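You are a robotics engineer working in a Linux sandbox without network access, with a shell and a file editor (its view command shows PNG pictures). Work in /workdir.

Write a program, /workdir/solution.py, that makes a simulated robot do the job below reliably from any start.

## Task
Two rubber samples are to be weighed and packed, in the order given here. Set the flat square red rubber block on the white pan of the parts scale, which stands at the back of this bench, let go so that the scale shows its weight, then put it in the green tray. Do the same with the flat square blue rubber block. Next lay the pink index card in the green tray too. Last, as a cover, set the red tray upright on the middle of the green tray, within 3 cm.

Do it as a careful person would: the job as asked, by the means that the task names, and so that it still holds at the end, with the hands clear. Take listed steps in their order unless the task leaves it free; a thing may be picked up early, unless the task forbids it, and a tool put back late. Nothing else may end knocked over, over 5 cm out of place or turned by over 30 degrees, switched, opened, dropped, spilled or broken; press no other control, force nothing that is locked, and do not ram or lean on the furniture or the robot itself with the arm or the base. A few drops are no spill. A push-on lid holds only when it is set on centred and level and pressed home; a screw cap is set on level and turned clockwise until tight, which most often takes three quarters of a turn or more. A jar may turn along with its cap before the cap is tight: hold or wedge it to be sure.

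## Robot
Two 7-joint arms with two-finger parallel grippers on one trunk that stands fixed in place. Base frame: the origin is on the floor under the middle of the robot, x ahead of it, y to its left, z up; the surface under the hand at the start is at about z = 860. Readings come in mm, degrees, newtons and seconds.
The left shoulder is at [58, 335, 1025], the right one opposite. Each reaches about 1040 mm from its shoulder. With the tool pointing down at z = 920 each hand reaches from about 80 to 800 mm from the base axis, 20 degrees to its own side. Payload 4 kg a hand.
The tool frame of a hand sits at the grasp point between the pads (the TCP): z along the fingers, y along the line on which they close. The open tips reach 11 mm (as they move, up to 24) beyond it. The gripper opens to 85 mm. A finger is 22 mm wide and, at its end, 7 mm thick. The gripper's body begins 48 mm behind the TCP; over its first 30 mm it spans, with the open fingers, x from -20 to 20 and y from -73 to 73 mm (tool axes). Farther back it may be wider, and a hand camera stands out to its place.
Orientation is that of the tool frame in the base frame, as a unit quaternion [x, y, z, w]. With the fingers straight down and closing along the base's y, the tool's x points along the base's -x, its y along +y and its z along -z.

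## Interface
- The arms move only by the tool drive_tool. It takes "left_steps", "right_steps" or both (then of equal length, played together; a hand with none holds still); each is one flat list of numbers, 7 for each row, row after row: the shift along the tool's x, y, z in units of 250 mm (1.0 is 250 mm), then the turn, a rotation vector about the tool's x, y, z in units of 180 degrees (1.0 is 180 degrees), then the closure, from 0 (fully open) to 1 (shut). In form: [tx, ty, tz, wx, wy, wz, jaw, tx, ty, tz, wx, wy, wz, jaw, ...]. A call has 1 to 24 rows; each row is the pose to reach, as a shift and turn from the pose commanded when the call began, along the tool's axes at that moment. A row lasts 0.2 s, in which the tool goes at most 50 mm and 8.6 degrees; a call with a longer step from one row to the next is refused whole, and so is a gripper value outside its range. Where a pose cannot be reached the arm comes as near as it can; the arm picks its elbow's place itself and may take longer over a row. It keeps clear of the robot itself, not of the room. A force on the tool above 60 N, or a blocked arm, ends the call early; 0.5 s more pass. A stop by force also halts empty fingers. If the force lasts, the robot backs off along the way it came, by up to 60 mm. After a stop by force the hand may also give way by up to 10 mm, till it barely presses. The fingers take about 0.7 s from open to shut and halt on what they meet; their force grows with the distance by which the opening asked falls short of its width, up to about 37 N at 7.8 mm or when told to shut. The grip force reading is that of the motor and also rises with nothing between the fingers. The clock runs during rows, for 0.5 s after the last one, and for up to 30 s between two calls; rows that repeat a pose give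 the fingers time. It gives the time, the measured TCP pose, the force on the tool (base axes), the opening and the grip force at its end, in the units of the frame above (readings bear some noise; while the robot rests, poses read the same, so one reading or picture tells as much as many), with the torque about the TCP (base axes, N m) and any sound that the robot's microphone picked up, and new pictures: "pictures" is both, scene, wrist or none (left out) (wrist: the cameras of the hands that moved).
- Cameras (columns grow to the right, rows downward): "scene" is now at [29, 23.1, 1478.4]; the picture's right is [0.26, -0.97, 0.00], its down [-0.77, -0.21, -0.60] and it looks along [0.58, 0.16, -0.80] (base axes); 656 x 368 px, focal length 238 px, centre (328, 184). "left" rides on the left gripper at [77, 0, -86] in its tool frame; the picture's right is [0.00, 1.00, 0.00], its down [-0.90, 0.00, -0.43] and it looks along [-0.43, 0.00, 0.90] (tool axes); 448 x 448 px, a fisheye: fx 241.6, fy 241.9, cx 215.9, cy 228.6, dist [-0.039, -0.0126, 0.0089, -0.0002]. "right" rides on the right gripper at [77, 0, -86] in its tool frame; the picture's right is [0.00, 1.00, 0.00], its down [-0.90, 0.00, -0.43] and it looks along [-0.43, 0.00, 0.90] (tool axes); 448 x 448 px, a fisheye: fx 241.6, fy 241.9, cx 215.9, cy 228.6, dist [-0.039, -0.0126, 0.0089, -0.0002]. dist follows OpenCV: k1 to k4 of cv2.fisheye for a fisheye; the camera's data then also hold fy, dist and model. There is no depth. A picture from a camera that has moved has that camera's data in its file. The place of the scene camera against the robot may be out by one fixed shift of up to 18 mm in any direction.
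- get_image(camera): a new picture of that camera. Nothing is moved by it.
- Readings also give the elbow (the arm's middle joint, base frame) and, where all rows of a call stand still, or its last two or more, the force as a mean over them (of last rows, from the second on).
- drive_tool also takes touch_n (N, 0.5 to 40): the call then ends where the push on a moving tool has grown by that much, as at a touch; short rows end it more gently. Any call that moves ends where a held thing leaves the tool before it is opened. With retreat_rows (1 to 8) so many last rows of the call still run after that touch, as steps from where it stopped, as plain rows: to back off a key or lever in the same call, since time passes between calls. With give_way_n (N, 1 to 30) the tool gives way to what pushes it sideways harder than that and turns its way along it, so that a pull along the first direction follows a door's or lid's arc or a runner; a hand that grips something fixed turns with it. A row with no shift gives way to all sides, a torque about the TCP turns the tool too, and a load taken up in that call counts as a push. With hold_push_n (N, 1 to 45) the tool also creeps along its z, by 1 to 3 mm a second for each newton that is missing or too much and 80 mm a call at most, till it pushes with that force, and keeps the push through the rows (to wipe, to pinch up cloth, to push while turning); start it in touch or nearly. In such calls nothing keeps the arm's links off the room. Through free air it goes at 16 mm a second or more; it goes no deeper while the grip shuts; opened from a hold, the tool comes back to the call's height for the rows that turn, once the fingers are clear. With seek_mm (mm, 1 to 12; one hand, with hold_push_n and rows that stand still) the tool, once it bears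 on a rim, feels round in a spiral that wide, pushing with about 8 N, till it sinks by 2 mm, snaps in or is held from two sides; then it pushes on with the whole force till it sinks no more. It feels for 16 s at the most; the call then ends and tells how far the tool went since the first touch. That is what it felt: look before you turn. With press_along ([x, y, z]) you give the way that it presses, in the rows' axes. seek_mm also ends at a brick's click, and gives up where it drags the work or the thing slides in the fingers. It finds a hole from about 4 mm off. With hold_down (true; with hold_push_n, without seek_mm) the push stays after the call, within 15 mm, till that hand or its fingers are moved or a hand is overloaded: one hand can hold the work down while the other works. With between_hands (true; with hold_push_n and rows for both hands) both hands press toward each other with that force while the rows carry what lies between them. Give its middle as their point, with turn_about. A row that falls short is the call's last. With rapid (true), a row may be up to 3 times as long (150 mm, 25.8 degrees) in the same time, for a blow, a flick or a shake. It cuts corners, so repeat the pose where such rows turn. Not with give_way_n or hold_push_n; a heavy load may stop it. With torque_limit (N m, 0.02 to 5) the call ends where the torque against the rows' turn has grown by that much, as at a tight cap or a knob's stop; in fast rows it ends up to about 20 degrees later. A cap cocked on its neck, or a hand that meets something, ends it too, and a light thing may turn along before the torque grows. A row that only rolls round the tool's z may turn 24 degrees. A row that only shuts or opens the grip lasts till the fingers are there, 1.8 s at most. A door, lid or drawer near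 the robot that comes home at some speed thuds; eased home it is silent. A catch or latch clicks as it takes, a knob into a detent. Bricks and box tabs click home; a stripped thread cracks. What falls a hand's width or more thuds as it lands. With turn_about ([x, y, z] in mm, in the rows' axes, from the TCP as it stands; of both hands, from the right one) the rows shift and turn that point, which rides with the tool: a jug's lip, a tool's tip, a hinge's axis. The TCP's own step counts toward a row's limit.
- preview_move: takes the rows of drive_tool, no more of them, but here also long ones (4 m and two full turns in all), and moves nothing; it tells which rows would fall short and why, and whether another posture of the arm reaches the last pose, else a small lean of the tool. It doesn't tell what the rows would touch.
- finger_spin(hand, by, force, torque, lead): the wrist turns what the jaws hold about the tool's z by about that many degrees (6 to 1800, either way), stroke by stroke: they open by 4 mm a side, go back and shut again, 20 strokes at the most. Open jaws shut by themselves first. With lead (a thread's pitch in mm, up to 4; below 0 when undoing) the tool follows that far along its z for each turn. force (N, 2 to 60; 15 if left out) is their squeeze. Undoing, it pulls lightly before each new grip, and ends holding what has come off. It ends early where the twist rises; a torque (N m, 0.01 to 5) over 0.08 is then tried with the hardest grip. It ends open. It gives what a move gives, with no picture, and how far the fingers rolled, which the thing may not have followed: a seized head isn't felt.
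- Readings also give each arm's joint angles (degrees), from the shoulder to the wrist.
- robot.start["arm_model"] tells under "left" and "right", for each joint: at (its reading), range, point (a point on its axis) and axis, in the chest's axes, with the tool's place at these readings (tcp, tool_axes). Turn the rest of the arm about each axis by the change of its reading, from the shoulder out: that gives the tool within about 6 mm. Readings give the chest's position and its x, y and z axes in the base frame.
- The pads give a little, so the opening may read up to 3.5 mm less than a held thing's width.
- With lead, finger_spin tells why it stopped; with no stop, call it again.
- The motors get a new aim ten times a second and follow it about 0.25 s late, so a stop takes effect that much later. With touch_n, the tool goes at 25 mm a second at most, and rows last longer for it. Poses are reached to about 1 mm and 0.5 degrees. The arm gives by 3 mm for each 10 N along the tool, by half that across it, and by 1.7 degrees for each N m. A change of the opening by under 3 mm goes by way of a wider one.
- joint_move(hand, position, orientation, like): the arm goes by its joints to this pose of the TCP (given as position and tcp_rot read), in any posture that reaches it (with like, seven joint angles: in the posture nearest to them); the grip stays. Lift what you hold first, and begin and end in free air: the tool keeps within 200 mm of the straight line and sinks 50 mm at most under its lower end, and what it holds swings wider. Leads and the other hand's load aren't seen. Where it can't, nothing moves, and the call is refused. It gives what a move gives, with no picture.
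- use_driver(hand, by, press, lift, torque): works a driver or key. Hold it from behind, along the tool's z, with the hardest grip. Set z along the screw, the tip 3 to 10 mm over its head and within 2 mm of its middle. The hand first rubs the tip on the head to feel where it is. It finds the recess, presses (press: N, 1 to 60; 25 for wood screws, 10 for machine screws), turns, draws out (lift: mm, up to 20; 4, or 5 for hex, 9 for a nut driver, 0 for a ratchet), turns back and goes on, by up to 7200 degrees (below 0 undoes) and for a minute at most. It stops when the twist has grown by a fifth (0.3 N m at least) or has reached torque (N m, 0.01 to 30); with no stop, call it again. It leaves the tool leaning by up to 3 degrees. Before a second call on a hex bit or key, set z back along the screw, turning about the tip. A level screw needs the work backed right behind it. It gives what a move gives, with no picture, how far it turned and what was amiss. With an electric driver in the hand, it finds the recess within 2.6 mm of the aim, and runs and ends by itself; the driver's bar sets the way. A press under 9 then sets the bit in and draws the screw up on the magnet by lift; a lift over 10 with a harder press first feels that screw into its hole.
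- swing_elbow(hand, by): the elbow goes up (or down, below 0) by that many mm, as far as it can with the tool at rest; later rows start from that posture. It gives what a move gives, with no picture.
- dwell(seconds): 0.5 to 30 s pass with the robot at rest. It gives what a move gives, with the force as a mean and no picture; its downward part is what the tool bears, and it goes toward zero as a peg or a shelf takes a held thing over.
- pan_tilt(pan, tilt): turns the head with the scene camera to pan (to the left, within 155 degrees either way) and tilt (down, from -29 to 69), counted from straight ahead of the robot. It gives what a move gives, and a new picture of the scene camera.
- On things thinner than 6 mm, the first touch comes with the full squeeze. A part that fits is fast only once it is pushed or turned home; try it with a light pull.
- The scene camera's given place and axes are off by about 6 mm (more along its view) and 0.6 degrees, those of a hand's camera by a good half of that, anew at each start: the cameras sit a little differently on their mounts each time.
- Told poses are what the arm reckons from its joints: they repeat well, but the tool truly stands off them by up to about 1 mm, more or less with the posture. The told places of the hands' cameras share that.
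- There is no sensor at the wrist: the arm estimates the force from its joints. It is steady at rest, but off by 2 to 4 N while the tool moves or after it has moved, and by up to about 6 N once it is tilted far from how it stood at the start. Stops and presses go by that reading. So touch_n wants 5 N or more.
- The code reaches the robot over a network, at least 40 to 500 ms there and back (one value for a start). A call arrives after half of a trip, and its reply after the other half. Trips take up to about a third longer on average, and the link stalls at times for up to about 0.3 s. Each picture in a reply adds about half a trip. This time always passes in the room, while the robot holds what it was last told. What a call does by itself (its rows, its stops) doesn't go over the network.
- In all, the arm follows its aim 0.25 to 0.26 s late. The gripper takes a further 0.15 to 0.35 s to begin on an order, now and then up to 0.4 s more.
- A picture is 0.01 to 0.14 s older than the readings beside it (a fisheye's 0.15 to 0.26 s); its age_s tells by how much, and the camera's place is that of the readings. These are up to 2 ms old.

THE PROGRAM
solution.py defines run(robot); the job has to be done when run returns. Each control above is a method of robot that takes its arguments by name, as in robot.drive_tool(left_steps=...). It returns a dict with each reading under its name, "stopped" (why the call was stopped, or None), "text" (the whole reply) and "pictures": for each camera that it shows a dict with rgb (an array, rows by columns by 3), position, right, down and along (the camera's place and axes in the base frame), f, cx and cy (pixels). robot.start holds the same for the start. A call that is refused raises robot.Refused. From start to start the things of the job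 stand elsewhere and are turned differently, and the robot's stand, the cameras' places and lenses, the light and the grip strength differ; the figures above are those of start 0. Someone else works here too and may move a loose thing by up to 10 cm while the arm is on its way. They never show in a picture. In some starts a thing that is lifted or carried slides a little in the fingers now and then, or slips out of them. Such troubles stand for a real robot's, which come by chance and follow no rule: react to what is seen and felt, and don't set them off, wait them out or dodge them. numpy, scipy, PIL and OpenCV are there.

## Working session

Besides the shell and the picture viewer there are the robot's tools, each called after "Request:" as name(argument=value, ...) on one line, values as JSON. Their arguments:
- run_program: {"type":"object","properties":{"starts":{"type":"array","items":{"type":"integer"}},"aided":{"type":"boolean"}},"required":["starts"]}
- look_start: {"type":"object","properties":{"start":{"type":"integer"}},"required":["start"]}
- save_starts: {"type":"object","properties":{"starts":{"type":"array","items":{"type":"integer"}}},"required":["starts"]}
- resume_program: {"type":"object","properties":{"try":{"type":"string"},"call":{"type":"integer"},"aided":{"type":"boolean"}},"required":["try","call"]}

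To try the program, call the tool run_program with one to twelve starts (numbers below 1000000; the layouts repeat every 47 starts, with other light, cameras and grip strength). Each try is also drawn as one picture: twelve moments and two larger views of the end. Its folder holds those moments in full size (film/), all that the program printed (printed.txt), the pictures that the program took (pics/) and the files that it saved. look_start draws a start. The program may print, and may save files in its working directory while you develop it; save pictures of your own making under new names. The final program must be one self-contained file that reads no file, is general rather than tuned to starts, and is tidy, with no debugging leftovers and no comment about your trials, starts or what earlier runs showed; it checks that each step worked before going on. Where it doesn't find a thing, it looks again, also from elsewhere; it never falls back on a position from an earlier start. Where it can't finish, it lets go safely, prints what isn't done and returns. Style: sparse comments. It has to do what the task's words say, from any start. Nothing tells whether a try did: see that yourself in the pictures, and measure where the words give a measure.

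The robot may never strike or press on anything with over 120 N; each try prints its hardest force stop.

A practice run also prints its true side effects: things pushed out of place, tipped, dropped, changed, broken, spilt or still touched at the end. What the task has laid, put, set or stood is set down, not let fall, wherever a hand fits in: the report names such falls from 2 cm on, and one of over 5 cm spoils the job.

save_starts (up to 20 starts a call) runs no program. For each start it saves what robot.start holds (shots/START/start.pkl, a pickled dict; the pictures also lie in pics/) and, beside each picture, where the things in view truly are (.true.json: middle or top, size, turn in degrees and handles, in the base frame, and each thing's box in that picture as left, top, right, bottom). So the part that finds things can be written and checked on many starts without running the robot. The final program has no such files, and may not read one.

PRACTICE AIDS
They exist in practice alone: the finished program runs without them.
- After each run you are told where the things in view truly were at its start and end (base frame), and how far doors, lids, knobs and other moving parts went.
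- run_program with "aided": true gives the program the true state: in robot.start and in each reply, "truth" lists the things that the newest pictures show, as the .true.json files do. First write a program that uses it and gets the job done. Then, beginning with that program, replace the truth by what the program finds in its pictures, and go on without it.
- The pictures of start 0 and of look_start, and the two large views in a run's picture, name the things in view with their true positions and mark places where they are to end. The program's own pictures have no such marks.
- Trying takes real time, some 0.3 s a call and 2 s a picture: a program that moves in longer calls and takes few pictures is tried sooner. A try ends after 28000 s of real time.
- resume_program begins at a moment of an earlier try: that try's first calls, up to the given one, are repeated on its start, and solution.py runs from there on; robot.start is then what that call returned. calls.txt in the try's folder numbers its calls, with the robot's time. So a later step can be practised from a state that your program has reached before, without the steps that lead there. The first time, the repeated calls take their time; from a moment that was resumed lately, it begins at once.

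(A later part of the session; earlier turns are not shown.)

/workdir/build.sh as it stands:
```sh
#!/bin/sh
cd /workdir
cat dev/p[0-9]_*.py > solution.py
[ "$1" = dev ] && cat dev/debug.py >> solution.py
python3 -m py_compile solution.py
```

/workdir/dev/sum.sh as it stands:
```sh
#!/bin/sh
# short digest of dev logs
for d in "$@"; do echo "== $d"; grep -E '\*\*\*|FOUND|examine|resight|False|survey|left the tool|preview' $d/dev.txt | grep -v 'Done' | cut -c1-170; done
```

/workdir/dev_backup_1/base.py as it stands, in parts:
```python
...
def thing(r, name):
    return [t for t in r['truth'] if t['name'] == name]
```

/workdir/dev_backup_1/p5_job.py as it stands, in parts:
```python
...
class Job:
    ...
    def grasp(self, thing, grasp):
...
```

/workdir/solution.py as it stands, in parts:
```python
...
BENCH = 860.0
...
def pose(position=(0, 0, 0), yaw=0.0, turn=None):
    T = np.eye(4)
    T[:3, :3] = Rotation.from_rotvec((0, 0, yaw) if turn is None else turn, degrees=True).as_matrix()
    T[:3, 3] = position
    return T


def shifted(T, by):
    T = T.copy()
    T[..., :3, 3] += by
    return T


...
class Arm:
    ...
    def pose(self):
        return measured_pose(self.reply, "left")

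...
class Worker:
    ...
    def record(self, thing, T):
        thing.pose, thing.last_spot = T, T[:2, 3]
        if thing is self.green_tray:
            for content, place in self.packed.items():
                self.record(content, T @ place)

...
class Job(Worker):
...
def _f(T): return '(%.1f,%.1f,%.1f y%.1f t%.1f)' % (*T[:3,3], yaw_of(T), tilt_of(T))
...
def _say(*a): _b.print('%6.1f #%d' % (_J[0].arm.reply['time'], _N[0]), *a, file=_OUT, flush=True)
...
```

Request:
run_program(starts=[942,944,946,950,951,954,973,977,983,985])

```text
start 942: the program ran to its end; ended at 350 s after 191 calls; force stops 0; side effects: none; picture: runs/021_start942/film.png
truly, at the start (base frame, mm): rubber sample middle [913.0, 205.0, 868.0], turned -6.0 degrees; parts scale pan top [485.0, -255.0, 898.0], turned 180.0 degrees; green parts tray middle [615.0, 130.0, 877.0], turned -62.0 degrees; rubber sample middle [375.0, 86.0, 868.0], turned 128.0 degrees; index card middle [392.0, 267.0, 861.0], turned -70.0 degrees; red parts tray middle [337.0, -69.0, 877.0], turned 107.0 degrees; parts scale power switch middle [358.0, -188.0, 927.0], turned to 44.0 degrees (shut 0.0, open 44.0); parts scale tare button middle [305.0, -189.0, 917.0], slid to -0.0 (shut 0.0, open 3.0); parts scale hold button middle [252.0, -189.0, 917.0], slid to -0.0 (shut 0.0, open 3.0); parts scale load cell middle [485.0, -255.0, 895.0], slid to 0.0 (shut -1.0, open 4.0); nose cone middle [193.0, -40.0, 897.0], turned 177.0 degrees; rubber stamp middle [240.0, 100.0, 899.0], turned 180.0 degrees; servo tester pulse dial middle [693.0, -186.0, 921.0], turned to 0.0 degrees (shut 0.0, open 100.0); parts scale cord middle [295.0, -414.0, 874.0]; preparation bench spare motor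 drawer middle [480.0, 135.0, 693.0], slid to 0.0 (shut 0.0, open 328.0); parts scale plug middle [285.0, -496.0, 960.0], turned 180.0 degrees
truly, at the end (base frame, mm): parts scale pan top [485.0, -255.0, 898.0], turned 180.0 degrees; green parts tray middle [615.0, 130.0, 877.0], turned -62.0 degrees; red parts tray middle [615.0, 130.0, 912.0], turned 118.0 degrees; parts scale plug middle [285.0, -496.0, 960.0], turned 180.0 degrees; servo middle [713.0, -50.0, 878.0], turned 175.0 degrees; servo middle [793.0, -50.0, 878.0], turned -173.0 degrees; servo middle [873.0, -50.0, 878.0], turned -178.0 degrees; parts scale cord middle [295.0, -414.0, 874.0]; servo tester pulse dial middle [693.0, -186.0, 921.0], turned to 0.0 degrees (shut 0.0, open 100.0); servo tester middle [770.0, -230.0, 920.0], turned 180.0 degrees
truly, parts that move: parts scale power switch turns from 0 (shut) to 44 (open) degrees: 44 at the start, 44 to 44 on the way, 44 at the end; parts scale tare button slides from 0 (shut) to 3 (open) mm: -0 at the start, -0 to -0 on the way, -0 at the end; parts scale hold button slides from 0 (shut) to 3 (open) mm: -0 at the start, -0 to -0 on the way, -0 at the end; parts scale load cell slides from -1 (shut) to 4 (open) mm: 0 at the start, 0 to 0.2 on the way, -0 at the end; servo tester pulse dial turns from 0 (shut) to 100 (open) degrees: 0 at the start, 0 to 0 on the way, 0 at the end; preparation bench spare motor drawer slides from 0 (shut) to 328 (open) mm: 0 at the start, 0 to 0 on the way, 0 at the end; servo tester power switch turns from 0 (shut) to 44 (open) degrees: -0 at the start, -0 to -0 on the way, -0 at the end; hardness tester zero button slides from 0 (shut) to 3 (open) mm: -0 at the start, -0 to -0 on the way, -0 at the end

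start 944: the program ran to its end; ended at 369 s after 195 calls; force stops 0; side effects: none; picture: runs/021_start944/film.png
truly, at the start (base frame, mm): rubber sample middle [607.0, 227.0, 868.0], turned 158.0 degrees; parts scale pan top [485.0, -255.0, 898.0], turned 180.0 degrees; green parts tray middle [723.0, 79.0, 877.0], turned -117.0 degrees; rubber sample middle [398.0, 79.0, 868.0], turned -70.0 degrees; index card middle [421.0, 259.0, 861.0], turned -26.0 degrees; red parts tray middle [445.0, -54.0, 877.0], turned -96.0 degrees; parts scale power switch middle [358.0, -188.0, 927.0], turned to 44.0 degrees (shut 0.0, open 44.0); parts scale tare button middle [305.0, -189.0, 917.0], slid to -0.0 (shut 0.0, open 3.0); parts scale hold button middle [252.0, -189.0, 917.0], slid to -0.0 (shut 0.0, open 3.0); nose cone middle [240.0, -73.0, 897.0], turned 177.0 degrees; parts scale load cell middle [485.0, -255.0, 895.0], slid to 0.0 (shut -1.0, open 4.0); rubber stamp middle [240.0, 100.0, 899.0], turned 180.0 degrees; parts scale cord middle [295.0, -414.0, 874.0]; parts scale plug middle [285.0, -496.0, 960.0], turned 180.0 degrees; servo tester pulse dial middle [693.0, -186.0, 921.0], turned to 0.0 degrees (shut 0.0, open 100.0)
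truly, at the end (base frame, mm): parts scale pan top [485.0, -255.0, 898.0], turned 180.0 degrees; green parts tray middle [724.0, 78.0, 877.0], turned -118.0 degrees; red parts tray middle [725.0, 78.0, 912.0], turned -118.0 degrees; parts scale plug middle [285.0, -496.0, 960.0], turned 180.0 degrees; servo middle [760.0, -83.0, 878.0], turned 175.0 degrees; servo middle [840.0, -83.0, 878.0], turned -173.0 degrees; servo tester pulse dial middle [693.0, -186.0, 921.0], turned to 0.0 degrees (shut 0.0, open 100.0); servo tester power switch middle [773.0, -180.0, 920.0], turned to -0.0 degrees (shut 0.0, open 44.0); parts scale cord middle [295.0, -414.0, 874.0]; servo middle [920.0, -83.0, 878.0], turned -178.0 degrees; servo tester middle [770.0, -230.0, 920.0], turned 180.0 degrees; parts scale load cell middle [485.0, -255.0, 895.0], slid to -0.0 (shut -1.0, open 4.0)
truly, parts that move: parts scale power switch turns from 0 (shut) to 44 (open) degrees: 44 at the start, 44 to 44 on the way, 44 at the end; parts scale tare button slides from 0 (shut) to 3 (open) mm: -0 at the start, -0 to -0 on the way, -0 at the end; parts scale hold button slides from 0 (shut) to 3 (open) mm: -0 at the start, -0 to -0 on the way, -0 at the end; parts scale load cell slides from -1 (shut) to 4 (open) mm: 0 at the start, 0 to 0.2 on the way, -0 at the end; servo tester pulse dial turns from 0 (shut) to 100 (open) degrees: 0 at the start, 0 to 0 on the way, 0 at the end; servo tester power switch turns from 0 (shut) to 44 (open) degrees: -0 at the start, -0 to -0 on the way, -0 at the end; hardness tester zero button slides from 0 (shut) to 3 (open) mm: -0 at the start, -0 to -0 on the way, -0 at the end; hardness tester ram slides from 0 (shut) to 46 (open) mm: 0 at the start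, 0 to 0 on the way, 0 at the end
Setback: the index card slipped out of the fingers.

start 946: the program ran to its end; ended at 374 s after 197 calls; force stops 0; side effects: none; picture: runs/021_start946/film.png
truly, at the start (base frame, mm): rubber sample middle [964.0, 200.0, 868.0], turned 74.0 degrees; parts scale pan top [485.0, -255.0, 898.0], turned 180.0 degrees; green parts tray middle [625.0, 225.0, 877.0], turned -59.0 degrees; rubber sample middle [228.0, 203.0, 868.0], turned 83.0 degrees; index card middle [340.0, 225.0, 861.0], turned 58.0 degrees; red parts tray middle [444.0, -27.0, 877.0], turned 118.0 degrees; parts scale power switch middle [358.0, -188.0, 927.0], turned to 44.0 degrees (shut 0.0, open 44.0); parts scale tare button middle [305.0, -189.0, 917.0], slid to -0.0 (shut 0.0, open 3.0); parts scale hold button middle [252.0, -189.0, 917.0], slid to -0.0 (shut 0.0, open 3.0); nose cone middle [240.0, 24.0, 897.0], turned 177.0 degrees; rubber stamp middle [240.0, 100.0, 899.0], turned 180.0 degrees; parts scale load cell middle [485.0, -255.0, 895.0], slid to 0.0 (shut -1.0, open 4.0); servo tester pulse dial middle [693.0, -186.0, 921.0], turned to 0.0 degrees (shut 0.0, open 100.0)
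truly, at the end (base frame, mm): parts scale pan top [485.0, -255.0, 898.0], turned 180.0 degrees; green parts tray middle [625.0, 225.0, 877.0], turned -59.0 degrees; red parts tray middle [625.0, 224.0, 912.0], turned 121.0 degrees; parts scale plug middle [285.0, -496.0, 960.0], turned 180.0 degrees; servo middle [760.0, 14.0, 878.0], turned 175.0 degrees; parts scale cord middle [295.0, -414.0, 874.0]; servo middle [840.0, 14.0, 878.0], turned -173.0 degrees; rubber stamp middle [240.0, 100.0, 899.0], turned 180.0 degrees; nose cone middle [240.0, 24.0, 897.0], turned 177.0 degrees; servo tester pulse dial middle [693.0, -186.0, 921.0], turned to 0.0 degrees (shut 0.0, open 100.0); servo middle [920.0, 14.0, 878.0], turned -178.0 degrees
truly, parts that move: parts scale power switch turns from 0 (shut) to 44 (open) degrees: 44 at the start, 44 to 44 on the way, 44 at the end; parts scale tare button slides from 0 (shut) to 3 (open) mm: -0 at the start, -0 to -0 on the way, -0 at the end; parts scale hold button slides from 0 (shut) to 3 (open) mm: -0 at the start, -0 to -0 on the way, -0 at the end; parts scale load cell slides from -1 (shut) to 4 (open) mm: 0 at the start, 0 to 0.3 on the way, -0 at the end; servo tester pulse dial turns from 0 (shut) to 100 (open) degrees: 0 at the start, 0 to 0 on the way, 0 at the end; preparation bench spare motor drawer slides from 0 (shut) to 328 (open) mm: 0 at the start, 0 to 0 on the way, 0 at the end; servo tester power switch turns from 0 (shut) to 44 (open) degrees: -0 at the start, -0 to -0 on the way, -0 at the end; hardness tester zero button slides from 0 (shut) to 3 (open) mm: -0 at the start, -0 to -0 on the way, -0 at the end

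start 950: the program ran to its end; ended at 325 s after 180 calls; force stops 0; side effects: none; picture: runs/021_start950/film.png
truly, at the start (base frame, mm): rubber sample middle [954.0, 61.0, 868.0], turned 159.0 degrees; parts scale pan top [535.0, -305.0, 898.0], turned 180.0 degrees; green parts tray middle [654.0, 138.0, 877.0], turned -93.0 degrees; rubber sample middle [290.0, 183.0, 868.0], turned 71.0 degrees; index card middle [432.0, 178.0, 861.0], turned -60.0 degrees; red parts tray middle [612.0, -65.0, 877.0], turned 165.0 degrees; rubber stamp middle [290.0, 50.0, 899.0], turned 180.0 degrees; parts scale power switch middle [408.0, -238.0, 927.0], turned to 44.0 degrees (shut 0.0, open 44.0); parts scale tare button middle [355.0, -239.0, 917.0], slid to -0.0 (shut 0.0, open 3.0); parts scale hold button middle [302.0, -239.0, 917.0], slid to -0.0 (shut 0.0, open 3.0); nose cone middle [290.0, -58.0, 897.0], turned 177.0 degrees; parts scale load cell middle [535.0, -305.0, 895.0], slid to 0.0 (shut -1.0, open 4.0); parts scale cord middle [345.0, -464.0, 874.0]; parts scale plug middle [335.0, -546.0, 960.0], turned 180.0 degrees
truly, at the end (base frame, mm): parts scale pan top [535.0, -305.0, 898.0], turned 180.0 degrees; green parts tray middle [654.0, 138.0, 877.0], turned -93.0 degrees; red parts tray middle [654.0, 137.0, 912.0], turned 87.0 degrees; parts scale plug middle [335.0, -546.0, 960.0], turned 180.0 degrees; servo middle [810.0, -68.0, 878.0], turned 175.0 degrees; servo middle [890.0, -68.0, 878.0], turned -173.0 degrees; parts scale cord middle [345.0, -464.0, 874.0]; servo middle [970.0, -68.0, 878.0], turned -178.0 degrees; servo tester pulse dial middle [743.0, -236.0, 921.0], turned to 0.0 degrees (shut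 0.0, open 100.0); parts scale hold button middle [302.0, -239.0, 917.0], slid to -0.0 (shut 0.0, open 3.0); parts scale tare button middle [355.0, -239.0, 917.0], slid to -0.0 (shut 0.0, open 3.0); parts scale power switch middle [408.0, -238.0, 927.0], turned to 44.0 degrees (shut 0.0, open 44.0)
truly, parts that move: parts scale power switch turns from 0 (shut) to 44 (open) degrees: 44 at the start, 44 to 44 on the way, 44 at the end; parts scale tare button slides from 0 (shut) to 3 (open) mm: -0 at the start, -0 to -0 on the way, -0 at the end; parts scale hold button slides from 0 (shut) to 3 (open) mm: -0 at the start, -0 to -0 on the way, -0 at the end; parts scale load cell slides from -1 (shut) to 4 (open) mm: 0 at the start, 0 to 0.3 on the way, -0 at the end; servo tester pulse dial turns from 0 (shut) to 100 (open) degrees: 0 at the start, 0 to 0 on the way, 0 at the end; servo tester power switch turns from 0 (shut) to 44 (open) degrees: -0 at the start, -0 to -0 on the way, -0 at the end; hardness tester zero button slides from 0 (shut) to 3 (open) mm: -0 at the start, -0 to -0 on the way, -0 at the end; hardness tester ram slides from 0 (shut) to 46 (open) mm: 0 at the start, 0 to 0 on the way, 0 at the end

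start 951: the program ran to its end; ended at 347 s after 178 calls; force stops 0; side effects: none; picture: runs/021_start951/film.png
truly, at the start (base frame, mm): rubber sample middle [867.0, 58.0, 868.0], turned 109.0 degrees; parts scale pan top [535.0, -255.0, 898.0], turned 180.0 degrees; green parts tray middle [623.0, 179.0, 877.0], turned 131.0 degrees; rubber sample middle [460.0, 70.0, 868.0], turned 127.0 degrees; index card middle [293.0, 217.0, 861.0], turned 69.0 degrees; red parts tray middle [419.0, -40.0, 877.0], turned 177.0 degrees; parts scale power switch middle [408.0, -188.0, 927.0], turned to 44.0 degrees (shut 0.0, open 44.0); parts scale tare button middle [355.0, -189.0, 917.0], slid to -0.0 (shut 0.0, open 3.0); parts scale hold button middle [302.0, -189.0, 917.0], slid to -0.0 (shut 0.0, open 3.0); parts scale load cell middle [535.0, -255.0, 895.0], slid to 0.0 (shut -1.0, open 4.0); rubber stamp middle [290.0, 100.0, 899.0], turned 180.0 degrees; nose cone middle [259.0, -40.0, 897.0], turned 177.0 degrees; parts scale cord middle [345.0, -414.0, 874.0]; parts scale plug middle [335.0, -496.0, 960.0], turned 180.0 degrees; servo tester pulse dial middle [743.0, -186.0, 921.0], turned to 0.0 degrees (shut 0.0, open 100.0); servo tester middle [820.0, -230.0, 920.0], turned 180.0 degrees
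truly, at the end (base frame, mm): parts scale pan top [535.0, -255.0, 898.0], turned 180.0 degrees; green parts tray middle [624.0, 179.0, 877.0], turned 131.0 degrees; red parts tray middle [624.0, 177.0, 912.0], turned 131.0 degrees; parts scale plug middle [335.0, -496.0, 960.0], turned 180.0 degrees; servo middle [779.0, -50.0, 878.0], turned 175.0 degrees; parts scale cord middle [345.0, -414.0, 874.0]; servo middle [859.0, -50.0, 878.0], turned -173.0 degrees; servo middle [939.0, -50.0, 878.0], turned -178.0 degrees; rubber stamp middle [290.0, 100.0, 899.0], turned 180.0 degrees; servo tester pulse dial middle [743.0, -186.0, 921.0], turned to 0.0 degrees (shut 0.0, open 100.0)
truly, parts that move: parts scale power switch turns from 0 (shut) to 44 (open) degrees: 44 at the start, 44 to 44 on the way, 44 at the end; parts scale tare button slides from 0 (shut) to 3 (open) mm: -0 at the start, -0 to -0 on the way, -0 at the end; parts scale hold button slides from 0 (shut) to 3 (open) mm: -0 at the start, -0 to -0 on the way, -0 at the end; parts scale load cell slides from -1 (shut) to 4 (open) mm: 0 at the start, 0 to 0.3 on the way, -0 at the end; servo tester pulse dial turns from 0 (shut) to 100 (open) degrees: 0 at the start, 0 to 0 on the way, 0 at the end; servo tester power switch turns from 0 (shut) to 44 (open) degrees: -0 at the start, -0 to -0 on the way, -0 at the end; hardness tester zero button slides from 0 (shut) to 3 (open) mm: -0 at the start, -0 to -0 on the way, -0 at the end; servo tester pointer turns from -50 (shut) to 50 (open) degrees: 0 at the start, 0 to 0 on the way, 0 at the end

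start 954: the program ran to its end; ended at 320 s after 184 calls; force stops 0; side effects: none; picture: runs/021_start954/film.png
truly, at the start (base frame, mm): rubber sample middle [864.0, 220.0, 868.0], turned -151.0 degrees; parts scale pan top [485.0, -255.0, 898.0], turned -180.0 degrees; green parts tray middle [627.0, 89.0, 877.0], turned 164.0 degrees; rubber sample middle [314.0, 259.0, 868.0], turned -40.0 degrees; index card middle [452.0, 266.0, 861.0], turned -128.0 degrees; red parts tray middle [390.0, 4.0, 877.0], turned 92.0 degrees; parts scale power switch middle [358.0, -188.0, 927.0], turned to 44.0 degrees (shut 0.0, open 44.0); parts scale tare button middle [305.0, -189.0, 917.0], slid to -0.0 (shut 0.0, open 3.0); parts scale hold button middle [252.0, -189.0, 917.0], slid to -0.0 (shut 0.0, open 3.0); rubber stamp middle [240.0, 100.0, 899.0], turned -180.0 degrees; parts scale load cell middle [485.0, -255.0, 895.0], slid to 0.0 (shut -1.0, open 4.0); nose cone middle [201.0, -40.0, 897.0], turned 177.0 degrees; parts scale cord middle [296.0, -414.0, 874.0]; servo tester pulse dial middle [693.0, -186.0, 921.0], turned to 0.0 degrees (shut 0.0, open 100.0); parts scale plug middle [285.0, -496.0, 960.0], turned 180.0 degrees; servo middle [721.0, -50.0, 878.0], turned 175.0 degrees
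truly, at the end (base frame, mm): parts scale pan top [485.0, -255.0, 898.0], turned -180.0 degrees; green parts tray middle [627.0, 89.0, 877.0], turned 164.0 degrees; red parts tray middle [627.0, 89.0, 912.0], turned 164.0 degrees; servo middle [721.0, -50.0, 878.0], turned 175.0 degrees; parts scale plug middle [285.0, -496.0, 960.0], turned 180.0 degrees; servo tester pulse dial middle [693.0, -186.0, 921.0], turned to 0.0 degrees (shut 0.0, open 100.0); servo middle [801.0, -50.0, 878.0], turned -173.0 degrees; servo tester power switch middle [773.0, -179.0, 920.0], turned to -0.0 degrees (shut 0.0, open 44.0); servo middle [881.0, -50.0, 878.0], turned -178.0 degrees; servo tester middle [770.0, -230.0, 920.0], turned 180.0 degrees; parts scale load cell middle [485.0, -255.0, 895.0], slid to -0.0 (shut -1.0, open 4.0); parts scale cord middle [296.0, -414.0, 874.0]; parts scale power switch middle [358.0, -188.0, 927.0], turned to 44.0 degrees (shut 0.0, open 44.0); parts scale tare button middle [305.0, -189.0, 917.0], slid to -0.0 (shut 0.0, open 3.0); rubber stamp middle [240.0, 100.0, 899.0], turned -180.0 degrees
truly, parts that move: parts scale power switch turns from 0 (shut) to 44 (open) degrees: 44 at the start, 44 to 44 on the way, 44 at the end; parts scale tare button slides from 0 (shut) to 3 (open) mm: -0 at the start, -0 to -0 on the way, -0 at the end; parts scale hold button slides from 0 (shut) to 3 (open) mm: -0 at the start, -0 to -0 on the way, -0 at the end; parts scale load cell slides from -1 (shut) to 4 (open) mm: 0 at the start, 0 to 0.3 on the way, -0 at the end; servo tester pulse dial turns from 0 (shut) to 100 (open) degrees: 0 at the start, 0 to 0 on the way, 0 at the end; servo tester power switch turns from 0 (shut) to 44 (open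) degrees: -0 at the start, -0 to -0 on the way, -0 at the end; hardness tester zero button slides from 0 (shut) to 3 (open) mm: -0 at the start, -0 to -0 on the way, -0 at the end; hardness tester ram slides from 0 (shut) to 46 (open) mm: 0 at the start, 0 to 0 on the way, 0 at the end

start 973: the program ran to its end; ended at 422 s after 274 calls; force stops 0; side effects: none; picture: runs/021_start973/film.png
truly, at the start (base frame, mm): rubber sample middle [807.0, 64.0, 868.0], turned -34.0 degrees; parts scale pan top [485.0, -255.0, 898.0], turned 180.0 degrees; green parts tray middle [629.0, 163.0, 877.0], turned -174.0 degrees; rubber sample middle [218.0, 177.0, 868.0], turned 37.0 degrees; index card middle [403.0, 134.0, 861.0], turned -44.0 degrees; red parts tray middle [366.0, -62.0, 877.0], turned 175.0 degrees; parts scale power switch middle [358.0, -188.0, 927.0], turned to 44.0 degrees (shut 0.0, open 44.0); parts scale tare button middle [305.0, -189.0, 917.0], slid to -0.0 (shut 0.0, open 3.0); parts scale hold button middle [252.0, -189.0, 917.0], slid to -0.0 (shut 0.0, open 3.0); nose cone middle [240.0, -83.0, 897.0], turned 177.0 degrees; rubber stamp middle [240.0, 100.0, 899.0], turned 180.0 degrees; parts scale load cell middle [485.0, -255.0, 895.0], slid to 0.0 (shut -1.0, open 4.0); servo tester pulse dial middle [693.0, -186.0, 921.0], turned to 0.0 degrees (shut 0.0, open 100.0); parts scale cord middle [295.0, -414.0, 874.0]
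truly, at the end (base frame, mm): parts scale pan top [485.0, -255.0, 898.0], turned 180.0 degrees; green parts tray middle [629.0, 162.0, 877.0], turned -174.0 degrees; red parts tray middle [630.0, 163.0, 912.0], turned -173.0 degrees; parts scale plug middle [285.0, -496.0, 960.0], turned 180.0 degrees; parts scale cord middle [295.0, -414.0, 874.0]; servo middle [760.0, -93.0, 878.0], turned 175.0 degrees; servo middle [840.0, -93.0, 878.0], turned -173.0 degrees; servo tester pulse dial middle [693.0, -186.0, 921.0], turned to 0.0 degrees (shut 0.0, open 100.0); rubber stamp middle [240.0, 100.0, 899.0], turned 180.0 degrees
truly, parts that move: parts scale power switch turns from 0 (shut) to 44 (open) degrees: 44 at the start, 44 to 44 on the way, 44 at the end; parts scale tare button slides from 0 (shut) to 3 (open) mm: -0 at the start, -0 to -0 on the way, -0 at the end; parts scale hold button slides from 0 (shut) to 3 (open) mm: -0 at the start, -0 to -0 on the way, -0 at the end; parts scale load cell slides from -1 (shut) to 4 (open) mm: 0 at the start, 0 to 0.2 on the way, -0 at the end; servo tester pulse dial turns from 0 (shut) to 100 (open) degrees: 0 at the start, 0 to 0 on the way, 0 at the end; servo tester power switch turns from 0 (shut) to 44 (open) degrees: -0 at the start, -0 to -0 on the way, -0 at the end; hardness tester zero button slides from 0 (shut) to 3 (open) mm: -0 at the start, -0 to -0 on the way, -0 at the end; hardness tester ram slides from 0 (shut) to 46 (open) mm: 0 at the start, 0 to 0 on the way, 0 at the end
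Setback: the red block slipped out of the fingers.

start 977: the program ran to its end; ended at 385 s after 194 calls; force stops 0; side effects: none; picture: runs/021_start977/film.png
truly, at the start (base frame, mm): rubber sample middle [900.0, 37.0, 868.0], turned -117.0 degrees; parts scale pan top [535.0, -305.0, 898.0], turned 180.0 degrees; green parts tray middle [685.0, 153.0, 877.0], turned -79.0 degrees; rubber sample middle [324.0, 231.0, 868.0], turned -84.0 degrees; index card middle [446.0, 168.0, 861.0], turned -171.0 degrees; red parts tray middle [431.0, 9.0, 877.0], turned -33.0 degrees; parts scale power switch middle [408.0, -238.0, 927.0], turned to 44.0 degrees (shut 0.0, open 44.0); parts scale tare button middle [355.0, -239.0, 917.0], slid to -0.0 (shut 0.0, open 3.0); nose cone middle [290.0, -53.0, 897.0], turned 177.0 degrees; parts scale hold button middle [302.0, -239.0, 917.0], slid to -0.0 (shut 0.0, open 3.0); rubber stamp middle [290.0, 50.0, 899.0], turned 180.0 degrees; parts scale load cell middle [535.0, -305.0, 895.0], slid to 0.0 (shut -1.0, open 4.0)
truly, at the end (base frame, mm): parts scale pan top [535.0, -305.0, 898.0], turned 180.0 degrees; green parts tray middle [685.0, 153.0, 877.0], turned -79.0 degrees; red parts tray middle [685.0, 152.0, 912.0], turned -79.0 degrees; parts scale plug middle [335.0, -546.0, 960.0], turned 180.0 degrees; servo middle [810.0, -63.0, 878.0], turned 175.0 degrees; parts scale cord middle [345.0, -464.0, 874.0]; servo middle [890.0, -63.0, 878.0], turned -173.0 degrees; rubber stamp middle [290.0, 50.0, 899.0], turned 180.0 degrees; servo tester pulse dial middle [743.0, -236.0, 921.0], turned to 0.0 degrees (shut 0.0, open 100.0); nose cone middle [290.0, -53.0, 897.0],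 turned 177.0 degrees; parts scale hold button middle [302.0, -239.0, 917.0], slid to -0.0 (shut 0.0, open 3.0); parts scale tare button middle [355.0, -239.0, 917.0], slid to -0.0 (shut 0.0, open 3.0); servo middle [970.0, -63.0, 878.0], turned -178.0 degrees
truly, parts that move: parts scale power switch turns from 0 (shut) to 44 (open) degrees: 44 at the start, 44 to 44 on the way, 44 at the end; parts scale tare button slides from 0 (shut) to 3 (open) mm: -0 at the start, -0 to -0 on the way, -0 at the end; parts scale hold button slides from 0 (shut) to 3 (open) mm: -0 at the start, -0 to -0 on the way, -0 at the end; parts scale load cell slides from -1 (shut) to 4 (open) mm: 0 at the start, 0 to 0.4 on the way, -0 at the end; servo tester pulse dial turns from 0 (shut) to 100 (open) degrees: 0 at the start, 0 to 0 on the way, 0 at the end; servo tester power switch turns from 0 (shut) to 44 (open) degrees: -0 at the start, -0 to -0 on the way, -0 at the end; hardness tester zero button slides from 0 (shut) to 3 (open) mm: -0 at the start, -0 to -0 on the way, -0 at the end; hardness tester ram slides from 0 (shut) to 46 (open) mm: 0 at the start, 0 to 0 on the way, 0 at the end

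start 983: the program ran to its end; ended at 365 s after 207 calls; force stops 0; side effects: none; picture: runs/021_start983/film.png
truly, at the start (base frame, mm): rubber sample middle [635.0, 164.0, 868.0], turned -22.0 degrees; parts scale pan top [535.0, -305.0, 898.0], turned 180.0 degrees; green parts tray middle [683.0, 4.0, 877.0], turned -67.0 degrees; rubber sample middle [303.0, 222.0, 868.0], turned -115.0 degrees; index card middle [502.0, 168.0, 861.0], turned -161.0 degrees; red parts tray middle [503.0, -122.0, 877.0], turned 174.0 degrees; parts scale power switch middle [408.0, -238.0, 927.0], turned to 44.0 degrees (shut 0.0, open 44.0); parts scale tare button middle [355.0, -239.0, 917.0], slid to -0.0 (shut 0.0, open 3.0); parts scale hold button middle [302.0, -239.0, 917.0], slid to -0.0 (shut 0.0, open 3.0); rubber stamp middle [290.0, 50.0, 899.0], turned 180.0 degrees; parts scale load cell middle [535.0, -305.0, 895.0], slid to 0.0 (shut -1.0, open 4.0); nose cone middle [322.0, -90.0, 897.0], turned 177.0 degrees; parts scale cord middle [345.0, -464.0, 874.0]; parts scale plug middle [335.0, -546.0, 960.0], turned 180.0 degrees; servo tester pulse dial middle [743.0, -236.0, 921.0], turned to 0.0 degrees (shut 0.0, open 100.0)
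truly, at the end (base frame, mm): parts scale pan top [535.0, -305.0, 898.0], turned 180.0 degrees; green parts tray middle [683.0, 4.0, 877.0], turned -67.0 degrees; red parts tray middle [684.0, 3.0, 912.0], turned 113.0 degrees; parts scale plug middle [335.0, -546.0, 960.0], turned 180.0 degrees; servo tester pulse dial middle [743.0, -236.0, 921.0], turned to 0.0 degrees (shut 0.0, open 100.0); servo middle [842.0, -100.0, 878.0], turned 175.0 degrees; parts scale power switch middle [408.0, -238.0, 927.0], turned to 44.0 degrees (shut 0.0, open 44.0); parts scale cord middle [345.0, -464.0, 874.0]; parts scale load cell middle [535.0, -305.0, 895.0], slid to -0.0 (shut -1.0, open 4.0); servo middle [922.0, -100.0, 878.0], turned -173.0 degrees; servo tester middle [820.0, -280.0, 920.0], turned 180.0 degrees; nose cone middle [322.0, -90.0, 897.0], turned 177.0 degrees; parts scale tare button middle [355.0, -239.0, 917.0], slid to -0.0 (shut 0.0, open 3.0); rubber stamp middle [290.0, 50.0, 899.0], turned 180.0 degrees; parts scale hold button middle [302.0, -239.0, 917.0], slid to -0.0 (shut 0.0, open 3.0); servo middle [1002.0, -100.0, 878.0], turned -178.0 degrees
truly, parts that move: parts scale power switch turns from 0 (shut) to 44 (open) degrees: 44 at the start, 44 to 44 on the way, 44 at the end; parts scale tare button slides from 0 (shut) to 3 (open) mm: -0 at the start, -0 to -0 on the way, -0 at the end; parts scale hold button slides from 0 (shut) to 3 (open) mm: -0 at the start, -0 to -0 on the way, -0 at the end; parts scale load cell slides from -1 (shut) to 4 (open) mm: 0 at the start, 0 to 0.3 on the way, -0 at the end; servo tester pulse dial turns from 0 (shut) to 100 (open) degrees: 0 at the start, 0 to 0 on the way, 0 at the end; servo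 tester power switch turns from 0 (shut) to 44 (open) degrees: -0 at the start, -0 to -0 on the way, -0 at the end; preparation bench spare motor drawer slides from 0 (shut) to 328 (open) mm: 0 at the start, 0 to 0 on the way, 0 at the end; preparation bench coax adapter drawer slides from 0 (shut) to 328 (open) mm: 0 at the start, 0 to 0 on the way, 0 at the end
Setback: the fingers did not get hold of the index card.

start 985: the program ran to its end; ended at 309 s after 180 calls; force stops 0; side effects: none; picture: runs/021_start985/film.png
truly, at the start (base frame, mm): rubber sample middle [906.0, 48.0, 868.0], turned 69.0 degrees; parts scale pan top [535.0, -305.0, 898.0], turned 180.0 degrees; green parts tray middle [665.0, 38.0, 877.0], turned 159.0 degrees; rubber sample middle [328.0, 146.0, 868.0], turned 172.0 degrees; index card middle [497.0, 217.0, 861.0], turned 150.0 degrees; red parts tray middle [429.0, -69.0, 877.0], turned -98.0 degrees; parts scale power switch middle [408.0, -238.0, 927.0], turned to 44.0 degrees (shut 0.0, open 44.0); parts scale tare button middle [355.0, -239.0, 917.0], slid to -0.0 (shut 0.0, open 3.0); parts scale hold button middle [302.0, -239.0, 917.0], slid to -0.0 (shut 0.0, open 3.0); rubber stamp middle [290.0, 50.0, 899.0], turned 180.0 degrees; nose cone middle [290.0, -138.0, 897.0], turned 177.0 degrees; parts scale load cell middle [535.0, -305.0, 895.0], slid to 0.0 (shut -1.0, open 4.0); parts scale cord middle [345.0, -464.0, 874.0]; parts scale plug middle [335.0, -546.0, 960.0], turned 180.0 degrees
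truly, at the end (base frame, mm): parts scale pan top [535.0, -305.0, 898.0], turned 180.0 degrees; green parts tray middle [666.0, 37.0, 877.0], turned 159.0 degrees; red parts tray middle [667.0, 36.0, 912.0], turned -21.0 degrees; parts scale plug middle [335.0, -546.0, 960.0], turned 180.0 degrees; servo middle [810.0, -148.0, 878.0], turned 175.0 degrees; parts scale cord middle [345.0, -464.0, 874.0]; servo tester pulse dial middle [743.0, -236.0, 921.0], turned to 0.0 degrees (shut 0.0, open 100.0); servo middle [890.0, -148.0, 878.0], turned -173.0 degrees; servo middle [970.0, -148.0, 878.0], turned -178.0 degrees; servo tester middle [820.0, -280.0, 920.0], turned 180.0 degrees; parts scale hold button middle [302.0, -239.0, 917.0], slid to -0.0 (shut 0.0, open 3.0); rubber stamp middle [290.0, 50.0, 899.0], turned 180.0 degrees; parts scale tare button middle [355.0, -239.0, 917.0], slid to -0.0 (shut 0.0, open 3.0)
truly, parts that move: parts scale power switch turns from 0 (shut) to 44 (open) degrees: 44 at the start, 44 to 44 on the way, 44 at the end; parts scale tare button slides from 0 (shut) to 3 (open) mm: -0 at the start, -0 to -0 on the way, -0 at the end; parts scale hold button slides from 0 (shut) to 3 (open) mm: -0 at the start, -0 to -0 on the way, -0 at the end; parts scale load cell slides from -1 (shut) to 4 (open) mm: 0 at the start, 0 to 0.2 on the way, -0 at the end; servo tester pulse dial turns from 0 (shut) to 100 (open) degrees: 0 at the start, 0 to 0 on the way, 0 at the end; servo tester power switch turns from 0 (shut) to 44 (open) degrees: -0 at the start, -0 to -0 on the way, -0 at the end; hardness tester zero button slides from 0 (shut) to 3 (open) mm: -0 at the start, -0 to -0 on the way, -0 at the end; hardness tester ram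 slides from 0 (shut) to 46 (open) mm: 0 at the start, 0 to 0 on the way, 0 at the end
```

```bash
cd /workdir && dev/sum.sh runs/021_* | grep -v survey; grep -c Done runs/021_*/dev.txt | tr '\n' ' '; echo; grep -n -B12 -A6 "did not get hold" runs/021_start983/dev.txt | cut -c1-200
```

```text
== runs/021_start942
 142.8 #71 track blue block False (375.3,85.4,860.0 y38.4 t0.0) 
 150.0 #76 resight blue block (312.2,96.1,860.0 y44.1 t0.0) 
== runs/021_start944
 255.2 #139    stop stopped in row 17 (left hand): the held thing left the tool; the commanded pose is now the measured one [414.7, 287.2, 879.4] [-1.1, 0.5, 0.0] 66.6 []
 261.1 #140 *** Setback: the index card slipped out of the fingers.
 270.9 #144 FOUND index card (420.8,288.3,860.0 y89.9 t0.0) up 1.00 
== runs/021_start946
 249.6 #129 resight index card (379.2,153.8,860.0 y59.7 t0.0) 
== runs/021_start950
== runs/021_start951
== runs/021_start954
== runs/021_start973
  71.4 #49    stop stopped in row 13 (left hand): the held thing left the tool; the commanded pose is now the measured one [588.4, -80.4, 934.2] [-1.9, 0.3, 1.7] 0.0 []
  76.6 #50 *** Setback: the red block slipped out of the fingers.
 108.3 #73 examine red block [660. -17.] score 0.76 (659.8,-15.3,858.7 y-46.4 t5.5)
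 108.3 #73 FOUND red block (660.8,-15.8,860.0 y-46.4 t0.0) up 1.00 
== runs/021_start977
 146.6 #72 resight blue block (261.6,154.5,860.0 y8.2 t0.0) 
== runs/021_start983
 127.3 #71 resight blue block (261.9,134.9,860.0 y65.3 t0.0) 
 237.2 #133    stop stopped in row 3 (left hand): the held thing left the tool; the commanded pose is now the measured one [503.8, 165.8, 878.4] [-0.2, 0.7, 1.8] 66.8 []
 244.2 #136 *** Setback: the fingers did not get hold of the index card.
 250.9 #140 FOUND index card (507.2,154.7,860.0 y18.6 t0.0) up 1.00 
== runs/021_start985
runs/021_start942/dev.txt:6 runs/021_start944/dev.txt:6 runs/021_start946/dev.txt:6 runs/021_start950/dev.txt:6 runs/021_start951/dev.txt:6 runs/021_start954/dev.txt:6 runs/021_start973/dev.txt:6 runs/021_start977/dev.txt:6 runs/021_start983/dev.txt:6 runs/021_start985/dev.txt:6 
68- 213.9 #118 lower ends -1.9 [-1.8, -0.6, 1.5] [8.9, 48.2, -18.3, 68.5, -3.9, 49.2, 49.4]
69- 219.9 #122 track green tray True (682.6,3.1,860.0 y112.8 t0.0) 
70- 219.9 #122 track blue block True (669.5,33.0,864.0 y-156.9 t0.0) 
71- 219.9 #122 *** Done: put the blue block in the green tray
72- 219.9 #122    ranked 0 []
73- 219.9 #122    ranked 5 [np.float64(2.6), np.float64(3.5), np.float64(3.6)]
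74- 219.9 #123 grasp index card (501.6,167.0,874.6 y18.8 t0.0) open 85.0 detour flush cost 0.0 cpu 0.4
75- 228.9 #127 track index card True (501.2,166.1,860.0 y18.6 t0.0) 
76- 232.0 #129 track index card True (500.7,165.8,860.0 y18.6 t0.0) 
77- 234.7 #132    stop stopped in row 9 (left hand): the force on the tool changed by as much as was asked; the commanded pose now li [501.0, 165.6, 870.6] [-1.3, -0.6, 1.0] 85.3 []
78- 237.2 #132 lower ends -4.0 [-1.3, -0.6, 1.0] [25.3, 32.6, 7.8, 96.8, -5.7, 51.0, -33.7]
79- 237.2 #133    stop stopped in row 3 (left hand): the held thing left the tool; the commanded pose is now the measured one [503.8, 165.8, 878.4] [-0.2, 0.7, 1.8] 66.8 []
80: 244.2 #136 *** Setback: the fingers did not get hold of the index card.
81- 250.9 #140 FOUND index card (507.2,154.7,860.0 y18.6 t0.0) up 1.00 
82- 250.9 #140    ranked 0 []
83- 250.9 #140    ranked 5 [np.float64(2.6), np.float64(3.5), np.float64(3.6)]
84- 250.9 #141 grasp index card (507.2,154.7,874.6 y18.6 t0.0) open 85.0 detour flush cost 0.0 cpu 0.4
85- 256.9 #144 track index card True (506.8,154.0,860.0 y18.5 t0.0) 
86- 260.0 #146 track index card True (505.9,153.6,860.0 y18.6 t0.0) 
```

```bash
cd /workdir && cat > dev/exp_chaos.py <<'EOF'

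# ======== experiment: forced drops and falsified memories
_CH = dict(drop=0.7, move=0.3, maxdrops={'red block': 2, 'blue block': 2, 'index card': 2, 'red tray': 2})
_rg = [None]; _plan = dict(count=None); _drops = collections.Counter()
def _rng():
    if _rg[0] is None: _rg[0] = np.random.default_rng(int(abs(sum(_J[0].robot.start['left_position'])) * 10) + _SEED)
    return _rg[0]
_SEED = 0
_close = Job.close_on
def _close_on(self, thing, grasp, up):
    _plan['count'] = None
    _close(self, thing, grasp, up)
    if not grasp.flush and _drops[thing.name] < _CH['maxdrops'][thing.name] and _rng().random() < _CH['drop']:
        _plan['frac'] = _rng().uniform(0.15, 1.0); _plan['count'] = 'next'
Job.close_on = _close_on
_travel = Job.travel
def _travel2(self, goal, descend=True):
    if self.held and _plan['count'] == 'next': _plan['count'] = 'armed'
    return _travel(self, goal, descend)
Job.travel = _travel2
_path = Arm.path
def _path2(self, w, step, turn=6.0):
    p = _path(self, w, step, turn)
    if _plan['count'] == 'armed': _plan['count'] = int(len(p) * _plan['frac'])
    return p
Arm.path = _path2
_drive = Arm.drive
def _drive2(self, rows, **o):
    j = _J[0]; n = len(rows) // 7
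    if j.held and isinstance(_plan['count'], int):
        if _plan['count'] >= n: _plan['count'] -= n
        else:
            k = _plan['count']; _plan['count'] = None; _drops[j.held.name] += 1
            r = np.array(rows).reshape(-1, 7); r = np.concatenate([r, r[-1:], r[-1:], r[-1:]])[:k + 4]
            r[max(k - 2, 0):, 6] = max(0, 1 - (j.grasp.width + 14) / 85)
            _drive(self, r.ravel().tolist()); _drive(self, [0, 0, 0, 0, 0, 0, r[-1, 6]] * 3)
            _drive(self, [0, 0, 0, 0, 0, 0, self.closure] * 4)
            _say('*** FORCED DROP', j.held.name, _f(self.pose @ j.grip), 'opening', self.opening)
            return 'the held thing left the tool'
    return _drive(self, rows, **o)
Arm.drive = _drive2
_transfer = Job.transfer
def _transfer2(self, thing, targets, base, check):
    for t in thing, base:
        if t is not None and t.pose is not None and t.level and t.pose[2, 3] < BENCH + 2 and _rng().random() < _CH['move']:
            a, d = _rng().uniform(0, 2 * np.pi), _rng().uniform(40, 100)
            self.record(t, shifted(t.pose @ pose(yaw=_rng().uniform(-20, 20)), (d * np.cos(a), d * np.sin(a), 0)))
            _say('*** FALSIFIED', t.name, _f(t.pose), 'by %.0f' % d)
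    return _transfer(self, thing, targets, base, check)
Job.transfer = _transfer2
EOF
./build.sh dev && cat dev/exp_chaos.py >> solution.py
```

```text
(no output)
```

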